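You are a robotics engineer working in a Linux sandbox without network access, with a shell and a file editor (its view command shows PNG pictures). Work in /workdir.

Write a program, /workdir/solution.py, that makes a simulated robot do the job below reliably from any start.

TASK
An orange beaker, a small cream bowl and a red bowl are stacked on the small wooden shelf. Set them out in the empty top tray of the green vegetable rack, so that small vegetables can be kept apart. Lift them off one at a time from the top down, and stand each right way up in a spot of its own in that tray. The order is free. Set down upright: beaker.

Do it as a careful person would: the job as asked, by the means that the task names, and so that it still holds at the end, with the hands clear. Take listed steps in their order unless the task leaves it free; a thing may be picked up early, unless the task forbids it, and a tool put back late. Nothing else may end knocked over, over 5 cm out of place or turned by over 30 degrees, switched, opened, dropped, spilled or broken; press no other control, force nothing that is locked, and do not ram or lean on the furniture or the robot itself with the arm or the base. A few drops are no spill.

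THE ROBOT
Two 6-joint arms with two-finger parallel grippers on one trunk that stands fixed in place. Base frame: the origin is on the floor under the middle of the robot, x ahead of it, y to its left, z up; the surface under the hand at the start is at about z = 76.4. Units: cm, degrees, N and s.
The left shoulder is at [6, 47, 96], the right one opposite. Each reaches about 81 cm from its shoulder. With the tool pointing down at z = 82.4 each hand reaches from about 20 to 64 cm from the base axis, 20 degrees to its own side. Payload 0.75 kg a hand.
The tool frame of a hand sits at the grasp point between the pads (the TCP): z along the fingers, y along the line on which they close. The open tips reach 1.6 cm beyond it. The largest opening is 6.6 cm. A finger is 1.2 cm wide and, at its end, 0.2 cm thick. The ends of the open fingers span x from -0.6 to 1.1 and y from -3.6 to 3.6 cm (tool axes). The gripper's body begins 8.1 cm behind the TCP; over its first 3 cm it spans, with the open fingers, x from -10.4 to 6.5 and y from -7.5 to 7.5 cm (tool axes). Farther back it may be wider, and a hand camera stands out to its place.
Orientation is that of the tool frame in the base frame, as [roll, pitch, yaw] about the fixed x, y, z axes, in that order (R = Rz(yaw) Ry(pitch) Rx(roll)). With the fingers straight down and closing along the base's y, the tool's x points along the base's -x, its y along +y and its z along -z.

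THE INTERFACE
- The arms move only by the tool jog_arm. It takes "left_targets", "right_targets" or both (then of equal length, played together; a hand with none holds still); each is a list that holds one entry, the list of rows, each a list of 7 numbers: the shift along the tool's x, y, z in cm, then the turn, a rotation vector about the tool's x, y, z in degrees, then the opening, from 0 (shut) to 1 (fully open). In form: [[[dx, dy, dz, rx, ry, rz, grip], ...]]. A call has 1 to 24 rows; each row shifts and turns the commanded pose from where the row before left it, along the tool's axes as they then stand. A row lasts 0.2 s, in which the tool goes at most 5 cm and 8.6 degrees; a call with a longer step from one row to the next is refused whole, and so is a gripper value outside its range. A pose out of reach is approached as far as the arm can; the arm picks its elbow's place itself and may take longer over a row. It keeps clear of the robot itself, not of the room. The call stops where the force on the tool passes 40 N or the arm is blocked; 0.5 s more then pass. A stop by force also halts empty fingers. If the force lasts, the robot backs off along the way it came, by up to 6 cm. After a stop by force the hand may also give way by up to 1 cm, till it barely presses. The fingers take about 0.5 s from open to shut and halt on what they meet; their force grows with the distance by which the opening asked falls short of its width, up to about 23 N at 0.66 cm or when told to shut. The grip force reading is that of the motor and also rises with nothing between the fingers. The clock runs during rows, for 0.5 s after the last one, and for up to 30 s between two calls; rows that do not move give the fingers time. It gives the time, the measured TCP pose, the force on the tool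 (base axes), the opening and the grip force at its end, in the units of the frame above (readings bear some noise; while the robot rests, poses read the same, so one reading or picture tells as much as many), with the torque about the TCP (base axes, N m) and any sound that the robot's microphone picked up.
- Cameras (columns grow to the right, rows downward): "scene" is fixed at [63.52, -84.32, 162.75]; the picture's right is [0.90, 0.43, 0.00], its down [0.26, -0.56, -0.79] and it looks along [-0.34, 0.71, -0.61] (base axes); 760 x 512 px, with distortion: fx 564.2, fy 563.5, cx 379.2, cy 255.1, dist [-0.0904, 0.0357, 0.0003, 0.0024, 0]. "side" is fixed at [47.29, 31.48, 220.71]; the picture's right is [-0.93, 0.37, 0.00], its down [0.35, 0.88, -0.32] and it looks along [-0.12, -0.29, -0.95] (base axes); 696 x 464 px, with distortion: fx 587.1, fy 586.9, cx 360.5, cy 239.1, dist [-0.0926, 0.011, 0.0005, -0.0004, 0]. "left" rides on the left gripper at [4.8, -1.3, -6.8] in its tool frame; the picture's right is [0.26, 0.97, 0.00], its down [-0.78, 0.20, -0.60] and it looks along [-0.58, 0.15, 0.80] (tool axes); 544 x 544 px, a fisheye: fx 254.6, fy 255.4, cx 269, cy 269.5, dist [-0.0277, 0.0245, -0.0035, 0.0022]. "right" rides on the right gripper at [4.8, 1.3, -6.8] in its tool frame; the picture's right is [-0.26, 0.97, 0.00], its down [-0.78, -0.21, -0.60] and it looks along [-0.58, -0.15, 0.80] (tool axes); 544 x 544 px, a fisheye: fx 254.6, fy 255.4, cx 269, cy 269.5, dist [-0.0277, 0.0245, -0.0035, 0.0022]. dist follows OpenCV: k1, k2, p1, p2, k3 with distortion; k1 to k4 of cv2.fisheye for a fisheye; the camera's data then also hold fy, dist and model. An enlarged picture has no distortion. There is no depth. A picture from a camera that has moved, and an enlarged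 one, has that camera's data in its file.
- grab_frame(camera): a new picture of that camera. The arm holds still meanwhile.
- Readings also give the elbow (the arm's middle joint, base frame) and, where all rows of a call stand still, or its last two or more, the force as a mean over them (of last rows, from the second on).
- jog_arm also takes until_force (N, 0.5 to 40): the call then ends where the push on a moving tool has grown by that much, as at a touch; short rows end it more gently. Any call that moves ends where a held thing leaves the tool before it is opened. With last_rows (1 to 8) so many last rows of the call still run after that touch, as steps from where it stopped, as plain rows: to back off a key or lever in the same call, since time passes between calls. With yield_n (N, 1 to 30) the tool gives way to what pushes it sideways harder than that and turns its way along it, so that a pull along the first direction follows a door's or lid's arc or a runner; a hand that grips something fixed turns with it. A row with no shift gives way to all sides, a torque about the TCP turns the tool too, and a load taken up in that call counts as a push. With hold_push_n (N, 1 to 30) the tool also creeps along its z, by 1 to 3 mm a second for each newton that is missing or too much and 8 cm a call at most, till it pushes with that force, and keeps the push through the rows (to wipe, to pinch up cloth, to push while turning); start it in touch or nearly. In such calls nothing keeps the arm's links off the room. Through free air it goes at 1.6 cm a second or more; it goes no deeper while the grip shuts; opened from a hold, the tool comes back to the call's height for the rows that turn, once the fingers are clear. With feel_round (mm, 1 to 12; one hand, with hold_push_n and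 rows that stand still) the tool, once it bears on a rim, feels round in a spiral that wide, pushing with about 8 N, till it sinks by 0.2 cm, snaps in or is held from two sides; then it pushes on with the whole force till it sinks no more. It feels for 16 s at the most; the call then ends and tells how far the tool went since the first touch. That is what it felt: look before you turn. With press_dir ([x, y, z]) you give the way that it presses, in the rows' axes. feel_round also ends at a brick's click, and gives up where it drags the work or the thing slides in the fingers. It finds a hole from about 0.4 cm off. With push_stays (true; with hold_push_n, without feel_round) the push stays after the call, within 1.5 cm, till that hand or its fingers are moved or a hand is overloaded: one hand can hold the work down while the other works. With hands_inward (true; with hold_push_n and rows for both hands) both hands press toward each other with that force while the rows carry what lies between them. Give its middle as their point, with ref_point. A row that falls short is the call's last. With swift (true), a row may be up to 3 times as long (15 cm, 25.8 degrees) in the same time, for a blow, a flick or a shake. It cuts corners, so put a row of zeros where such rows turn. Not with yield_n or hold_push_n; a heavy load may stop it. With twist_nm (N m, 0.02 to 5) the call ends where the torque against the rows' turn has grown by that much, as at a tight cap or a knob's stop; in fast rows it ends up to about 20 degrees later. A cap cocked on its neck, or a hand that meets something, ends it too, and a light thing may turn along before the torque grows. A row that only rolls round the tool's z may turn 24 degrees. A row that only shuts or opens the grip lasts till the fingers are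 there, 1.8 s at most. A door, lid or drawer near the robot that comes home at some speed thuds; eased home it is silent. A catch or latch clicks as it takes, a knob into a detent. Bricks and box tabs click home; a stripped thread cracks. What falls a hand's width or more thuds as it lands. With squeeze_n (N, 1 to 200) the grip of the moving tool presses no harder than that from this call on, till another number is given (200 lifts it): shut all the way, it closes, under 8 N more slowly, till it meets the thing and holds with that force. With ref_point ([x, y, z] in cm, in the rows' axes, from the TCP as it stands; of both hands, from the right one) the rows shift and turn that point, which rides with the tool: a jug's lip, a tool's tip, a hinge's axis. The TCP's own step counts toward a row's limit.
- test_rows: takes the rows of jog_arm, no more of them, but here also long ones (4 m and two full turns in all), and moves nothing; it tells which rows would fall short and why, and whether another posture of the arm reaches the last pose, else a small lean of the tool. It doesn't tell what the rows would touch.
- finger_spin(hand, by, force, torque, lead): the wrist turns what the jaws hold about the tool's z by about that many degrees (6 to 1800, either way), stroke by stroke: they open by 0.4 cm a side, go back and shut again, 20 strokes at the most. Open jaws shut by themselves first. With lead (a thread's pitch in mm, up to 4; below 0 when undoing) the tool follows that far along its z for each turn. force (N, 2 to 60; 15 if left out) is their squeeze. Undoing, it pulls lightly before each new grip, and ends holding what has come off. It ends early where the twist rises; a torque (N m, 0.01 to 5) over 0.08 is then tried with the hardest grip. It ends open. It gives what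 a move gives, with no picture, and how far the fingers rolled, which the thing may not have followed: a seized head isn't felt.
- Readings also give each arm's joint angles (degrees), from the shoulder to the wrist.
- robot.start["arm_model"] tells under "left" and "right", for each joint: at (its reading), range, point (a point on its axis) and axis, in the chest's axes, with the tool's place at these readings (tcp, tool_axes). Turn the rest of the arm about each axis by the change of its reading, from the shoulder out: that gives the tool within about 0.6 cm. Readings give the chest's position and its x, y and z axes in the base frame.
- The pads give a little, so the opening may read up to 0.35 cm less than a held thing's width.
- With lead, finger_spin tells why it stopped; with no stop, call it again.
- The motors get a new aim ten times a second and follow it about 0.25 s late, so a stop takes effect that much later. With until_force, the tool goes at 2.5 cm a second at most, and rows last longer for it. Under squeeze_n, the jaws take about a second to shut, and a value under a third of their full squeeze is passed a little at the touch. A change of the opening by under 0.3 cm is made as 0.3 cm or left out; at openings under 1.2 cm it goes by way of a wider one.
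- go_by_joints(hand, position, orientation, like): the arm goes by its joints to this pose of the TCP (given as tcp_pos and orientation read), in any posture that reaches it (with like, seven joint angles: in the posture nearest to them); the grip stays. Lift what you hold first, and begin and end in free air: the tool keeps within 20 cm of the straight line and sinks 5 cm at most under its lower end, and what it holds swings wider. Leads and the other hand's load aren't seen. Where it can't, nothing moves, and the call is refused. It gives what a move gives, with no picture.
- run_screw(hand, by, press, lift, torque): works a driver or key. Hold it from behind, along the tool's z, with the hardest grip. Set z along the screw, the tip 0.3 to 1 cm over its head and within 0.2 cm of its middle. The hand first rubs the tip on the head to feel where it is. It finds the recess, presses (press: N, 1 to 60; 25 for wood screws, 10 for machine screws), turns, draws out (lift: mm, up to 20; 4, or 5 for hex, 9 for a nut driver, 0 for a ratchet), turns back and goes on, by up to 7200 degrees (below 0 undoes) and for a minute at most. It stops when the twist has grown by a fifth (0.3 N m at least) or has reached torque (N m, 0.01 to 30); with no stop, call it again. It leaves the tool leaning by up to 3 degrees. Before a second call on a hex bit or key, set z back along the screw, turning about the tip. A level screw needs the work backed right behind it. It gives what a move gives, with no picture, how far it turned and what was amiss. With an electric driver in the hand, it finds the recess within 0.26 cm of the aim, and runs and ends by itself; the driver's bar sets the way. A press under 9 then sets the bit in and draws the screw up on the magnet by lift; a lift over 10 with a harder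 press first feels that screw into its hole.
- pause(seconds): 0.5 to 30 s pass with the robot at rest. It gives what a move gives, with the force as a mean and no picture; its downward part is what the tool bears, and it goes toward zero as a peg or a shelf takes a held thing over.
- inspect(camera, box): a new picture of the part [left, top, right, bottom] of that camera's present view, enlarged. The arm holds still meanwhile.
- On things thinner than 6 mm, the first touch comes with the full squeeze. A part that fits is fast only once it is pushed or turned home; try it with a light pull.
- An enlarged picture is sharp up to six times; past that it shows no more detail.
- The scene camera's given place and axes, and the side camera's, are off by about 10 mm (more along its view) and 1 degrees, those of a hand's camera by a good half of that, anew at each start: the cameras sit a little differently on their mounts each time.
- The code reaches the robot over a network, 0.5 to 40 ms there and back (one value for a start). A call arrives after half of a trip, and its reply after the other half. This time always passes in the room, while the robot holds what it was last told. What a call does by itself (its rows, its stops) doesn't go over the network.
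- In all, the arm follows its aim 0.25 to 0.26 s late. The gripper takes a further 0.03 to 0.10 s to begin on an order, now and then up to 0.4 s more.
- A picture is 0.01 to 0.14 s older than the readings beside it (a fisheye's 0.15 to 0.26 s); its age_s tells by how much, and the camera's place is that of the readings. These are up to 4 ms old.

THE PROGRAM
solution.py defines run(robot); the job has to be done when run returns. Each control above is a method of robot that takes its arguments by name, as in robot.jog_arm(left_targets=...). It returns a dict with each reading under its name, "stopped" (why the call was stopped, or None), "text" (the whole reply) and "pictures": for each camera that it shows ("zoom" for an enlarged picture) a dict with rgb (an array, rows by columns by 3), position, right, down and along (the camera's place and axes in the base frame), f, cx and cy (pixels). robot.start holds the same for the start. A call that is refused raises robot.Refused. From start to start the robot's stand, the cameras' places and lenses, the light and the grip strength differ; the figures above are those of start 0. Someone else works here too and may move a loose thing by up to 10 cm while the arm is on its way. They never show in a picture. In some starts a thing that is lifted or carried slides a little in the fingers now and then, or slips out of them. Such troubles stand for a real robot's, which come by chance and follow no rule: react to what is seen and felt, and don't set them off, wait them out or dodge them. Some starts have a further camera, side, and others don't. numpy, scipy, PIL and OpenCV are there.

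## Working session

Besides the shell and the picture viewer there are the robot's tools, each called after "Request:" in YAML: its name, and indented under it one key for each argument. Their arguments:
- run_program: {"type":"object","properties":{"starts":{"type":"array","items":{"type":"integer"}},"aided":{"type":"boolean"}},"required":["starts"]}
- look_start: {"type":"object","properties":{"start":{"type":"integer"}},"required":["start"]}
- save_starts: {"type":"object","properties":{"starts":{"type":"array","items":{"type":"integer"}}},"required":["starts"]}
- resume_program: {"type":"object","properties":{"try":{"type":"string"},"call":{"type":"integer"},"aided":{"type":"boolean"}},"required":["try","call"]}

Start 0 reads:
clock: 0.0
left_tcp_pos: [28.16, 7.03, 113.21]
left_orientation: [179.5, -0.5, 179.9]
left_ft_force: [0.6, -1.9, 1.5]
left_torque: [0.05, 0.03, 0.03]
left_finger_gap: 6.6
left_grasp_force: 0.1
left_joint angles: [60.9, 27.2, 0.0, 36.6, 0.2, 116.9, 60.9]
left_elbow: [15.2, 30.4, 119.99]
right_tcp_pos: [28.07, -21.66, 113.3]
right_orientation: [-179.4, -0.4, -179.9]
right_ft_force: [0.2, 0.3, 1.7]
right_torque: [0.01, -0.03, 0.01]
right_finger_gap: 6.6
right_grasp_force: 0.1
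right_joint angles: [49.0, -2.4, 0.0, 78.8, -0.1, 104.3, 48.9]
right_elbow: [9.11, -43.51, 126.22]
chest position: [-0.01, -0.0, 96.01]
chest axes: [[1.0, 0.0, 0.0], [0.0, 1.0, 0.0], [0.0, 0.0, 1.0]]
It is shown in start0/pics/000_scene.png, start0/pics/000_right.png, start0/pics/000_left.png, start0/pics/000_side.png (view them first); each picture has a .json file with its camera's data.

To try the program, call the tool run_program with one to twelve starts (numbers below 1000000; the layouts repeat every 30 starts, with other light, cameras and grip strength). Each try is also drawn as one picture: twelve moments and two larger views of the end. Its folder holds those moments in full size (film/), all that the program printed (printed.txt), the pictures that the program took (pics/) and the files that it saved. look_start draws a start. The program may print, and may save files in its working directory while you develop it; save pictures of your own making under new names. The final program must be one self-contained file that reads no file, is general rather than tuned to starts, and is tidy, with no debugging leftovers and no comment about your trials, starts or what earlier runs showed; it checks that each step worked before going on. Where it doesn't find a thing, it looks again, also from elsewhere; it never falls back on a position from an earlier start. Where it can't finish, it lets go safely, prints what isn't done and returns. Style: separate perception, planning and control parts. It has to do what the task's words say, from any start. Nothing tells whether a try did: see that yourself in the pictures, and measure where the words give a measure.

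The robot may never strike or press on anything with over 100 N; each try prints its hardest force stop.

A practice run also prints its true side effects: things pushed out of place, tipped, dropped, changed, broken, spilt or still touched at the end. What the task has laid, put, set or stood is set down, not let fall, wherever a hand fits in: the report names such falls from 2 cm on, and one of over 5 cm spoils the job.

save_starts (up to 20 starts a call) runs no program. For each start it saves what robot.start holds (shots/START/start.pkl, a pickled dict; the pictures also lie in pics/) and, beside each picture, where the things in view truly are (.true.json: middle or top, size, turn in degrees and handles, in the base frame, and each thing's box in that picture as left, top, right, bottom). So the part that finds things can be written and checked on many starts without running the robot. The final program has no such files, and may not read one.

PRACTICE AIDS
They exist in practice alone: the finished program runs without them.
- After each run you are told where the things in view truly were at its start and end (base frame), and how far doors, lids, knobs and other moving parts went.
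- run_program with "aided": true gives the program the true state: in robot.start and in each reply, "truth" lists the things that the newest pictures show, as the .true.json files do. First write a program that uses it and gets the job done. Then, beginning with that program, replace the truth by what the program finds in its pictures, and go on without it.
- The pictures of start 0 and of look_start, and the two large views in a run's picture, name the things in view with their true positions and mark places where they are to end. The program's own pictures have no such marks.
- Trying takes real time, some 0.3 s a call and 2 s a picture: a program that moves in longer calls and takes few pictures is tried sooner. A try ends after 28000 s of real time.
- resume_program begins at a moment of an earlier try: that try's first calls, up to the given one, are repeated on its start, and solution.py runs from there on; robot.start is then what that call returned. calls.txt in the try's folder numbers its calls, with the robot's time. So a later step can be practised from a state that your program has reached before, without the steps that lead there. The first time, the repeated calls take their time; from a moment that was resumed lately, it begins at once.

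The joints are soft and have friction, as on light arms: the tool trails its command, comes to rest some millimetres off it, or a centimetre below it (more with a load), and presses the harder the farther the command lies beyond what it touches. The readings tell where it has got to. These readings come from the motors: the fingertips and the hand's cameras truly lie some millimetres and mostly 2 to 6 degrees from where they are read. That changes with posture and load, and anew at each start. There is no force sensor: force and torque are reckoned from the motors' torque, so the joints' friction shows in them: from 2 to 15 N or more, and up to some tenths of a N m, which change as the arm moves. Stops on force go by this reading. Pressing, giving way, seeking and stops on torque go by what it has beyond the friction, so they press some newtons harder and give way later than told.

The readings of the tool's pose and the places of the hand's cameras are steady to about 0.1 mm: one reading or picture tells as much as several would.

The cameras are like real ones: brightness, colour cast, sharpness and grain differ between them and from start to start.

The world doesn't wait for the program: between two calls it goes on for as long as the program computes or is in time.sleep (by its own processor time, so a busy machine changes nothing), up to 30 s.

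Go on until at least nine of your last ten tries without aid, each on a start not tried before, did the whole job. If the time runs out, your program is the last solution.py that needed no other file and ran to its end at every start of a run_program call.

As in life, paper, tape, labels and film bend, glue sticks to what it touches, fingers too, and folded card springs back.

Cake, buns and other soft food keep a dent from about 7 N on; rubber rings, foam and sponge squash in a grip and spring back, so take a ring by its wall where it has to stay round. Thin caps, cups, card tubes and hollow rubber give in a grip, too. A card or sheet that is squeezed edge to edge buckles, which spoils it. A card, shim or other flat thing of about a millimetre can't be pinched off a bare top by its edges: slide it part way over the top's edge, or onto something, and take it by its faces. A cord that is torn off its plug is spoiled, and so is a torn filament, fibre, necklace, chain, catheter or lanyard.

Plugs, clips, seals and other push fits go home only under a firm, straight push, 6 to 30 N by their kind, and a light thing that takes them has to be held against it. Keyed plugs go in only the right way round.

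```bash
cd /workdir; ls -laR . | head -50; for f in start0/pics/*.json; do echo $f; cat $f; echo; done; nproc; free -g; python3 -c "import cv2, numpy, scipy, sys; print(cv2.__version__, numpy.__version__, scipy.__version__, sys.version)"
```

```text
.:
total 16
drwxr-xr-x  4 agent agent 4096 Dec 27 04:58 .
drwxr-xr-x 22 root  root  4096 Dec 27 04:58 ..
drwxr-xr-x  2 agent agent 4096 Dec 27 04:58 pics
drwxr-xr-x  3 agent agent 4096 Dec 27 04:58 start0

./pics:
total 8
drwxr-xr-x 2 agent agent 4096 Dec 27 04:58 .
drwxr-xr-x 4 agent agent 4096 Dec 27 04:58 ..

./start0:
total 12
drwxr-xr-x 3 agent agent 4096 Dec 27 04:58 .
drwxr-xr-x 4 agent agent 4096 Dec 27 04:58 ..
drwxr-xr-x 2 agent agent 4096 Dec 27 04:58 pics

./start0/pics:
total 1668
drwxr-xr-x 2 agent agent   4096 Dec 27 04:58 .
drwxr-xr-x 3 agent agent   4096 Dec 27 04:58 ..
-rw-r--r-- 1 agent agent    271 Jan  1  1970 000_left.json
-rw-r--r-- 1 agent agent 360645 Jan  1  1970 000_left.png
-rw-r--r-- 1 agent agent    274 Jan  1  1970 000_right.json
-rw-r--r-- 1 agent agent 321962 Jan  1  1970 000_right.png
-rw-r--r-- 1 agent agent    273 Jan  1  1970 000_scene.json
-rw-r--r-- 1 agent agent 587727 Jan  1  1970 000_scene.png
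-rw-r--r-- 1 agent agent    274 Jan  1  1970 000_side.json
-rw-r--r-- 1 agent agent 404138 Jan  1  1970 000_side.png
start0/pics/000_left.json
{"position": [23.44, 5.79, 120.01], "right": [-0.2537, 0.9672, 0.0113], "down": [0.7811, 0.1981, 0.5921], "along": [0.5705, 0.159, -0.8058], "f": 254.6, "cx": 269.0, "cy": 269.5, "fy": 255.4, "dist": [-0.0277, 0.0245, -0.0035, 0.0022], "model": "fisheye", "age_s": 0.225}
start0/pics/000_right.json
{"position": [23.37, -20.37, 120.04], "right": [0.2544, 0.967, -0.0119], "down": [0.7802, -0.198, 0.5933], "along": [0.5714, -0.1602, -0.8049], "f": 254.6, "cx": 269.0, "cy": 269.5, "fy": 255.4, "dist": [-0.0277, 0.0245, -0.0035, 0.0022], "model": "fisheye", "age_s": 0.242}
start0/pics/000_scene.json
{"position": [63.52, -84.32, 162.75], "right": [0.9049, 0.4257, 0.0], "down": [0.2615, -0.5558, -0.7891], "along": [-0.3359, 0.714, -0.6143], "f": 564.2, "cx": 379.2, "cy": 255.1, "fy": 563.5, "dist": [-0.0904, 0.0357, 0.0003, 0.0024, 0], "model": "radial", "age_s": 0.053}
start0/pics/000_side.json
{"position": [47.29, 31.48, 220.71], "right": [-0.9296, 0.3685, 0.0], "down": [0.3496, 0.8818, -0.3166], "along": [-0.1167, -0.2943, -0.9486], "f": 587.1, "cx": 360.5, "cy": 239.1, "fy": 586.9, "dist": [-0.0926, 0.011, 0.0005, -0.0004, 0], "model": "radial", "age_s": 0.052}
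2
               total        used        free      shared  buff/cache   available
Mem:               3           0           3           0           0           3
Swap:              0           0           0
4.12.0 2.3.5 1.16.1 3.13.15 (main, Aug  5 2026, 12:25:43) [GCC 15.3.0]
```

View /workdir/start0/pics/000_scene.png

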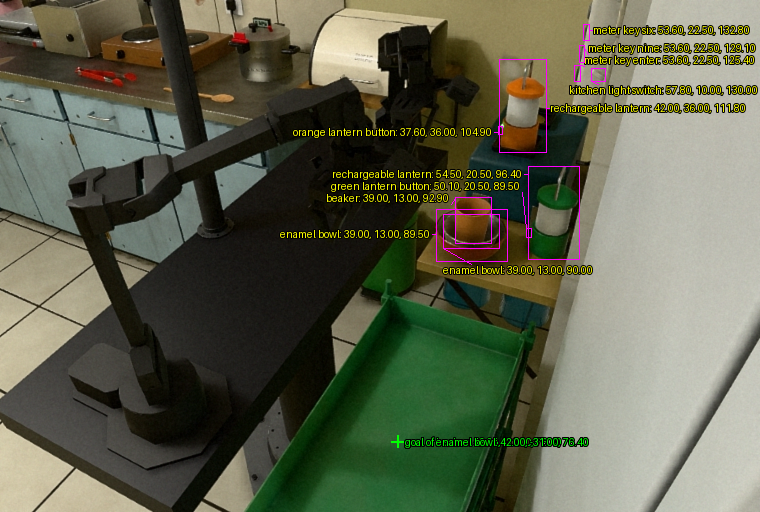

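View /workdir/start0/pics/000_right.png

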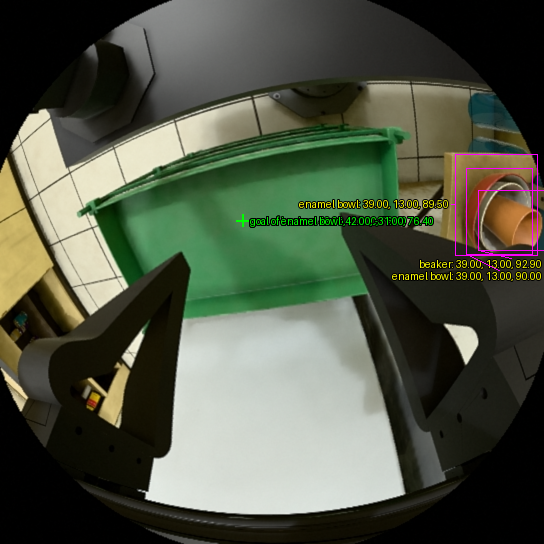

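View /workdir/start0/pics/000_left.png

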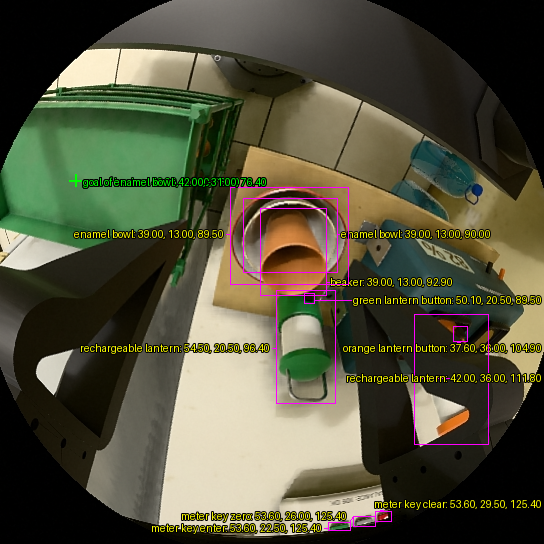

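View /workdir/start0/pics/000_side.png

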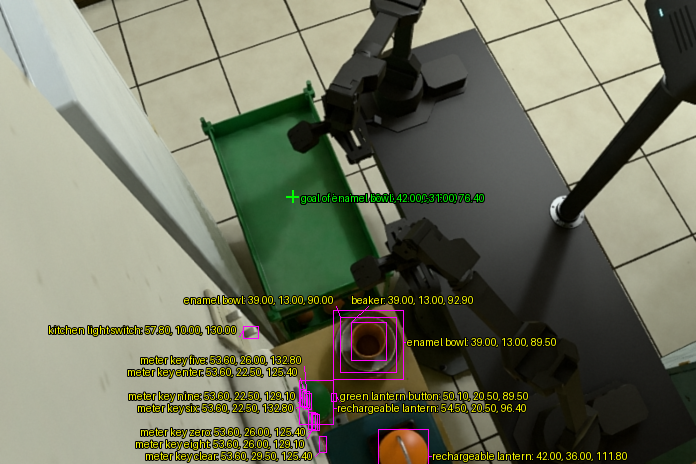

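Request:
save_starts:
  starts: [0,1,2,3,4,5,6,7,8,9,10,11,12,13,14,15,16,17,18,19]

```text
shots/0: start.pkl, pics/000_scene.true.json, pics/000_right.true.json, pics/000_left.true.json, pics/000_side.true.json
shots/1: start.pkl, pics/000_scene.true.json, pics/000_right.true.json, pics/000_left.true.json, pics/000_side.true.json
shots/2: start.pkl, pics/000_scene.true.json, pics/000_right.true.json, pics/000_left.true.json, pics/000_side.true.json
shots/3: start.pkl, pics/000_scene.true.json, pics/000_right.true.json, pics/000_left.true.json, pics/000_side.true.json
shots/4: start.pkl, pics/000_scene.true.json, pics/000_right.true.json, pics/000_left.true.json, pics/000_side.true.json
shots/5: start.pkl, pics/000_scene.true.json, pics/000_right.true.json, pics/000_left.true.json, pics/000_side.true.json
shots/6: start.pkl, pics/000_scene.true.json, pics/000_right.true.json, pics/000_left.true.json, pics/000_side.true.json
shots/7: start.pkl, pics/000_scene.true.json, pics/000_right.true.json, pics/000_left.true.json, pics/000_side.true.json
shots/8: start.pkl, pics/000_scene.true.json, pics/000_right.true.json, pics/000_left.true.json, pics/000_side.true.json
shots/9: start.pkl, pics/000_scene.true.json, pics/000_right.true.json, pics/000_left.true.json, pics/000_side.true.json
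shots/10: start.pkl, pics/000_scene.true.json, pics/000_right.true.json, pics/000_left.true.json, pics/000_side.true.json
shots/11: start.pkl, pics/000_scene.true.json, pics/000_right.true.json, pics/000_left.true.json, pics/000_side.true.json
shots/12: start.pkl, pics/000_scene.true.json, pics/000_right.true.json, pics/000_left.true.json, pics/000_side.true.json
shots/13: start.pkl, pics/000_scene.true.json, pics/000_right.true.json, pics/000_left.true.json, pics/000_side.true.json
shots/14: start.pkl, pics/000_scene.true.json, pics/000_right.true.json, pics/000_left.true.json, pics/000_side.true.json
shots/15: start.pkl, pics/000_scene.true.json, pics/000_right.true.json, pics/000_left.true.json, pics/000_side.true.json
shots/16: start.pkl, pics/000_scene.true.json, pics/000_right.true.json, pics/000_left.true.json, pics/000_side.true.json
shots/17: start.pkl, pics/000_scene.true.json, pics/000_right.true.json, pics/000_left.true.json, pics/000_side.true.json
shots/18: start.pkl, pics/000_scene.true.json, pics/000_right.true.json, pics/000_left.true.json, pics/000_side.true.json
shots/19: start.pkl, pics/000_scene.true.json, pics/000_right.true.json, pics/000_left.true.json, pics/000_side.true.json
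```

Request:
save_starts:
  starts: [20,21,22,23,24,25,26,27,28,29,30,31,32,33,34,35,36,37,38,39]

```text
shots/20: start.pkl, pics/000_scene.true.json, pics/000_right.true.json, pics/000_left.true.json, pics/000_side.true.json
shots/21: start.pkl, pics/000_scene.true.json, pics/000_right.true.json, pics/000_left.true.json, pics/000_side.true.json
shots/22: start.pkl, pics/000_scene.true.json, pics/000_right.true.json, pics/000_left.true.json, pics/000_side.true.json
shots/23: start.pkl, pics/000_scene.true.json, pics/000_right.true.json, pics/000_left.true.json, pics/000_side.true.json
shots/24: start.pkl, pics/000_scene.true.json, pics/000_right.true.json, pics/000_left.true.json, pics/000_side.true.json
shots/25: start.pkl, pics/000_scene.true.json, pics/000_right.true.json, pics/000_left.true.json, pics/000_side.true.json
shots/26: start.pkl, pics/000_scene.true.json, pics/000_right.true.json, pics/000_left.true.json, pics/000_side.true.json
shots/27: start.pkl, pics/000_scene.true.json, pics/000_right.true.json, pics/000_left.true.json, pics/000_side.true.json
shots/28: start.pkl, pics/000_scene.true.json, pics/000_right.true.json, pics/000_left.true.json, pics/000_side.true.json
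shots/29: start.pkl, pics/000_scene.true.json, pics/000_right.true.json, pics/000_left.true.json, pics/000_side.true.json
shots/30: start.pkl, pics/000_scene.true.json, pics/000_right.true.json, pics/000_left.true.json, pics/000_side.true.json
shots/31: start.pkl, pics/000_scene.true.json, pics/000_right.true.json, pics/000_left.true.json, pics/000_side.true.json
shots/32: start.pkl, pics/000_scene.true.json, pics/000_right.true.json, pics/000_left.true.json, pics/000_side.true.json
shots/33: start.pkl, pics/000_scene.true.json, pics/000_right.true.json, pics/000_left.true.json, pics/000_side.true.json
shots/34: start.pkl, pics/000_scene.true.json, pics/000_right.true.json, pics/000_left.true.json, pics/000_side.true.json
shots/35: start.pkl, pics/000_scene.true.json, pics/000_right.true.json, pics/000_left.true.json, pics/000_side.true.json
shots/36: start.pkl, pics/000_scene.true.json, pics/000_right.true.json, pics/000_left.true.json, pics/000_side.true.json
shots/37: start.pkl, pics/000_scene.true.json, pics/000_right.true.json, pics/000_left.true.json, pics/000_side.true.json
shots/38: start.pkl, pics/000_scene.true.json, pics/000_right.true.json, pics/000_left.true.json, pics/000_side.true.json
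shots/39: start.pkl, pics/000_scene.true.json, pics/000_right.true.json, pics/000_left.true.json, pics/000_side.true.json
```

```bash
cd /workdir; ls -R shots/0; cat shots/0/pics/000_scene.true.json; echo; python3 -c "
import pickle
s=pickle.load(open('shots/0/start.pkl','rb'))
for k,v in s.items():
    if k=='pictures':
        for c,p in v.items(): print(c,{a:(b if a!='rgb' else b.shape) for a,b in p.items()})
    else: print(k,':',v)
"
```

```text
shots/0:
pics
start.pkl

shots/0/pics:
000_left.json
000_left.png
000_left.true.json
000_right.json
000_right.png
000_right.true.json
000_scene.json
000_scene.png
000_scene.true.json
000_side.json
000_side.png
000_side.true.json
{"time_s": 0.0, "things": [{"name": "beaker", "centre": [39.0, 13.0, 92.9], "size": [7.4, 7.2, 10.0], "yaw": -90.0, "tilt": 0, "foot_top_z": [87.9, 97.9], "box": [455, 197, 491, 243]}, {"name": "top vegetable tray", "top": [42.0, -31.0, 76.4], "size": [52.0, 26.0], "yaw": -90.0}, {"name": "enamel bowl", "centre": [39.0, 13.0, 90.0], "size": [12.0, 11.7, 5.6], "yaw": -90.0, "tilt": 0, "foot_top_z": [87.2, 92.8], "box": [443, 214, 499, 248]}, {"name": "enamel bowl", "centre": [39.0, 13.0, 89.5], "size": [15.0, 14.6, 6.1], "yaw": -90.0, "tilt": 0, "foot_top_z": [86.5, 92.6], "box": [436, 209, 507, 261]}, {"name": "orange lantern button", "centre": [37.6, 36.0, 104.9], "handles": [[37.3, 36.0, 104.9]], "moves": "slides", "axis": [1.0, 0.0, 0.0], "now": -0.0, "shut_open": [0.0, 0.3], "box": [498, 126, 502, 134]}, {"name": "meter key enter", "centre": [53.6, 22.5, 125.4], "handles": [[53.3, 22.5, 125.4]], "moves": "slides", "axis": [1.0, 0.0, 0.0], "now": -0.0, "shut_open": [0.0, 0.3], "box": [574, 65, 580, 81]}, {"name": "rechargeable lantern", "centre": [42.0, 36.0, 111.8], "size": [8.2, 8.2, 19.9], "yaw":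 -90.0, "tilt": 0, "foot_top_z": [101.9, 121.8], "box": [499, 59, 546, 152]}, {"name": "meter key nine", "centre": [53.6, 22.5, 129.1], "handles": [[53.3, 22.5, 129.1]], "moves": "slides", "axis": [1.0, 0.0, 0.0], "now": -0.0, "shut_open": [0.0, 0.3], "box": [579, 45, 584, 62]}, {"name": "meter key zero", "centre": [53.6, 26.0, 125.4], "handles": [[53.3, 26.0, 125.4]], "moves": "slides", "axis": [1.0, 0.0, 0.0], "now": -0.0, "shut_open": [0.0, 0.3]}, {"name": "kitchen light switch", "centre": [57.8, 10.0, 130.0], "handles": [[57.3, 10.0, 130.3]], "moves": "turns", "axis": [0.0, 1.0, 0.0], "pivot": [59.0, 10.0, 129.5], "now": 50.0, "shut_open": [0.0, 50.0], "box": [591, 68, 605, 81]}, {"name": "green lantern button", "centre": [50.1, 20.5, 89.5], "handles": [[49.8, 20.5, 89.5]], "moves": "slides", "axis": [1.0, 0.0, 0.0], "now": -0.0, "shut_open": [0.0, 0.3], "box": [526, 228, 531, 237]}, {"name": "rechargeable lantern", "centre": [54.5, 20.5, 96.4], "size": [8.2, 8.2, 19.9], "yaw": -90.0, "tilt": 0, "foot_top_z": [86.5, 106.4], "box": [528, 166, 579, 259]}, {"name": "meter key eight", "centre": [53.6, 26.0, 129.1], "handles": [[53.3, 26.0, 129.1]], "moves": "slides", "axis": [1.0, 0.0, 0.0], "now": -0.0, "shut_open": [0.0, 0.3]}, {"name": "meter key six", "centre": [53.6, 22.5, 132.8], "handles": [[53.3, 22.5, 132.8]], "moves": "slides", "axis": [1.0, 0.0, 0.0], "now": -0.0, "shut_open": [0.0, 0.3], "box": [583, 24, 589, 40]}, {"name": "meter key clear", "centre": [53.6, 29.5, 125.4], "handles": [[53.3, 29.5, 125.4]], "moves": "slides", "axis": [1.0, 0.0, 0.0], "now": -0.0, "shut_open": [0.0, 0.3]}, {"name": "meter key five", "centre": [53.6, 26.0, 132.8], "handles": [[53.3, 26.0, 132.8]], "moves": "slides", "axis": [1.0, 0.0, 0.0], "now": -0.0, "shut_open": [0.0, 0.3]}]}
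stopped : None
text : clock: 0.0
left_tcp_pos: [28.16, 7.03, 113.21]
left_orientation: [179.5, -0.5, 179.9]
left_ft_force: [0.6, -1.9, 1.5]
left_torque: [0.05, 0.03, 0.03]
left_finger_gap: 6.6
left_grasp_force: 0.1
left_joint angles: [60.9, 27.2, 0.0, 36.6, 0.2, 116.9, 60.9]
left_elbow: [15.2, 30.4, 119.99]
right_tcp_pos: [28.07, -21.66, 113.3]
right_orientation: [-179.4, -0.4, -179.9]
right_ft_force: [0.2, 0.3, 1.7]
right_torque: [0.01, -0.03, 0.01]
right_finger_gap: 6.6
right_grasp_force: 0.1
right_joint angles: [49.0, -2.4, 0.0, 78.8, -0.1, 104.3, 48.9]
right_elbow: [9.11, -43.51, 126.22]
chest position: [-0.01, -0.0, 96.01]
chest axes: [[1.0, 0.0, 0.0], [0.0, 1.0, 0.0], [0.0, 0.0, 1.0]]
clock : 0.0
left_tcp_pos : [28.16, 7.03, 113.21]
left_orientation : [179.5, -0.5, 179.9]
left_ft_force : [0.6, -1.9, 1.5]
left_torque : [0.05, 0.03, 0.03]
left_finger_gap : 6.6
left_grasp_force : 0.1
left_joint angles : [60.9, 27.2, 0.0, 36.6, 0.2, 116.9, 60.9]
left_elbow : [15.2, 30.4, 119.99]
right_tcp_pos : [28.07, -21.66, 113.3]
right_orientation : [-179.4, -0.4, -179.9]
right_ft_force : [0.2, 0.3, 1.7]
right_torque : [0.01, -0.03, 0.01]
right_finger_gap : 6.6
right_grasp_force : 0.1
right_joint angles : [49.0, -2.4, 0.0, 78.8, -0.1, 104.3, 48.9]
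right_elbow : [9.11, -43.51, 126.22]
chest position : [-0.01, -0.0, 96.01]
chest axes : [[1.0, 0.0, 0.0], [0.0, 1.0, 0.0], [0.0, 0.0, 1.0]]
scene {'position': array([ 63.52, -84.32, 162.75]), 'right': array([0.9049, 0.4257, 0.    ]), 'down': array([ 0.2615, -0.5558, -0.7891]), 'along': array([-0.3359,  0.714 , -0.6143]), 'f': 564.2, 'cx': 379.2, 'cy': 255.1, 'fy': 563.5, 'dist': array([-0.0904,  0.0357,  0.0003,  0.0024,  0.    ]), 'model': 'radial', 'age_s': 0.053, 'rgb': (512, 760, 3)}
right {'position': array([ 23.37, -20.37, 120.04]), 'right': array([ 0.2544,  0.967 , -0.0119]), 'down': array([ 0.7802, -0.198 ,  0.5933]), 'along': array([ 0.5714, -0.1602, -0.8049]), 'f': 254.6, 'cx': 269.0, 'cy': 269.5, 'fy': 255.4, 'dist': array([-0.0277,  0.0245, -0.0035,  0.0022]), 'model': 'fisheye', 'age_s': 0.242, 'rgb': (544, 544, 3)}
left {'position': array([ 23.44,   5.79, 120.01]), 'right': array([-0.2537,  0.9672,  0.0113]), 'down': array([0.7811, 0.1981, 0.5921]), 'along': array([ 0.5705,  0.159 , -0.8058]), 'f': 254.6, 'cx': 269.0, 'cy': 269.5, 'fy': 255.4, 'dist': array([-0.0277,  0.0245, -0.0035,  0.0022]), 'model': 'fisheye', 'age_s': 0.225, 'rgb': (544, 544, 3)}
side {'position': array([ 47.29,  31.48, 220.71]), 'right': array([-0.9296,  0.3685,  0.    ]), 'down': array([ 0.3496,  0.8818, -0.3166]), 'along': array([-0.1167, -0.2943, -0.9486]), 'f': 587.1, 'cx': 360.5, 'cy': 239.1, 'fy': 586.9, 'dist': array([-0.0926,  0.011 ,  0.0005, -0.0004,  0.    ]), 'model': 'radial', 'age_s': 0.052, 'rgb': (464, 696, 3)}
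arm_model : {'left': {'at': [60.95, 27.2, 0.0, 36.64, 0.2, 116.89, 60.86], 'range': [[-175.0, 175.0], [-104.0, 70.0], [0.0, 0.0], [2.0, 178.0], [-175.0, 175.0], [-105.0, 126.0], [-175.0, 175.0]], 'point': [[6.0, 47.0, -4.81], [6.0, 47.0, 0.0], [6.0, 47.0, 0.0], [15.23, 30.38, 23.96], [23.95, 14.69, 32.78], [28.31, 6.84, 37.19], [28.21, 6.94, 26.71]], 'axis': [[0.0, 0.0, -1.0], [0.8742, 0.4856, 0.0], [0.0, 0.0, 0.0], [0.8742, 0.4856, 0.0], [-0.4358, 0.7846, -0.4409], [0.8749, 0.4842, -0.0031], [0.0089, -0.0096, 0.9999]], 'slides': [False, False, False, False, False, False, False], 'tcp': [28.14, 7.04, 17.21], 'tool_axes': [[-1.0, 0.0024, 0.0081], [0.0024, 1.0, 0.0096], [-0.0081, 0.0096, -0.9999]]}, 'right': {'at': [48.99, -2.44, 0.0, 78.85, -0.07, 104.32, 48.86], 'range': [[-175.0, 175.0], [-104.0, 70.0], [0.0, 0.0], [2.0, 178.0], [-175.0, 175.0], [-105.0, 126.0], [-175.0, 175.0]], 'point': [[6.0, -47.0, -4.8], [6.0, -47.0, 0.0], [6.0, -47.0, 0.0], [9.06, -43.48, 30.23], [21.82, -28.8, 34.93], [28.2, -21.47, 37.28], [28.12, -21.58, 26.8]], 'axis': [[0.0, 0.0, 1.0], [-0.7546, 0.6561, 0.0], [0.0, 0.0, 0.0], [-0.7546, 0.6561, 0.0], [0.6377, 0.7335, 0.235], [-0.7545, 0.6563, -0.0011], [-0.0074, -0.0102, -0.9999]], 'slides': [False, False, False, False, False, False, False], 'tcp': [28.06, -21.67, 17.3], 'tool_axes': [[-1.0, -0.0012, 0.0066], [-0.0013, 0.9999, -0.0102], [-0.0066, -0.0102, -0.9999]]}}
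```

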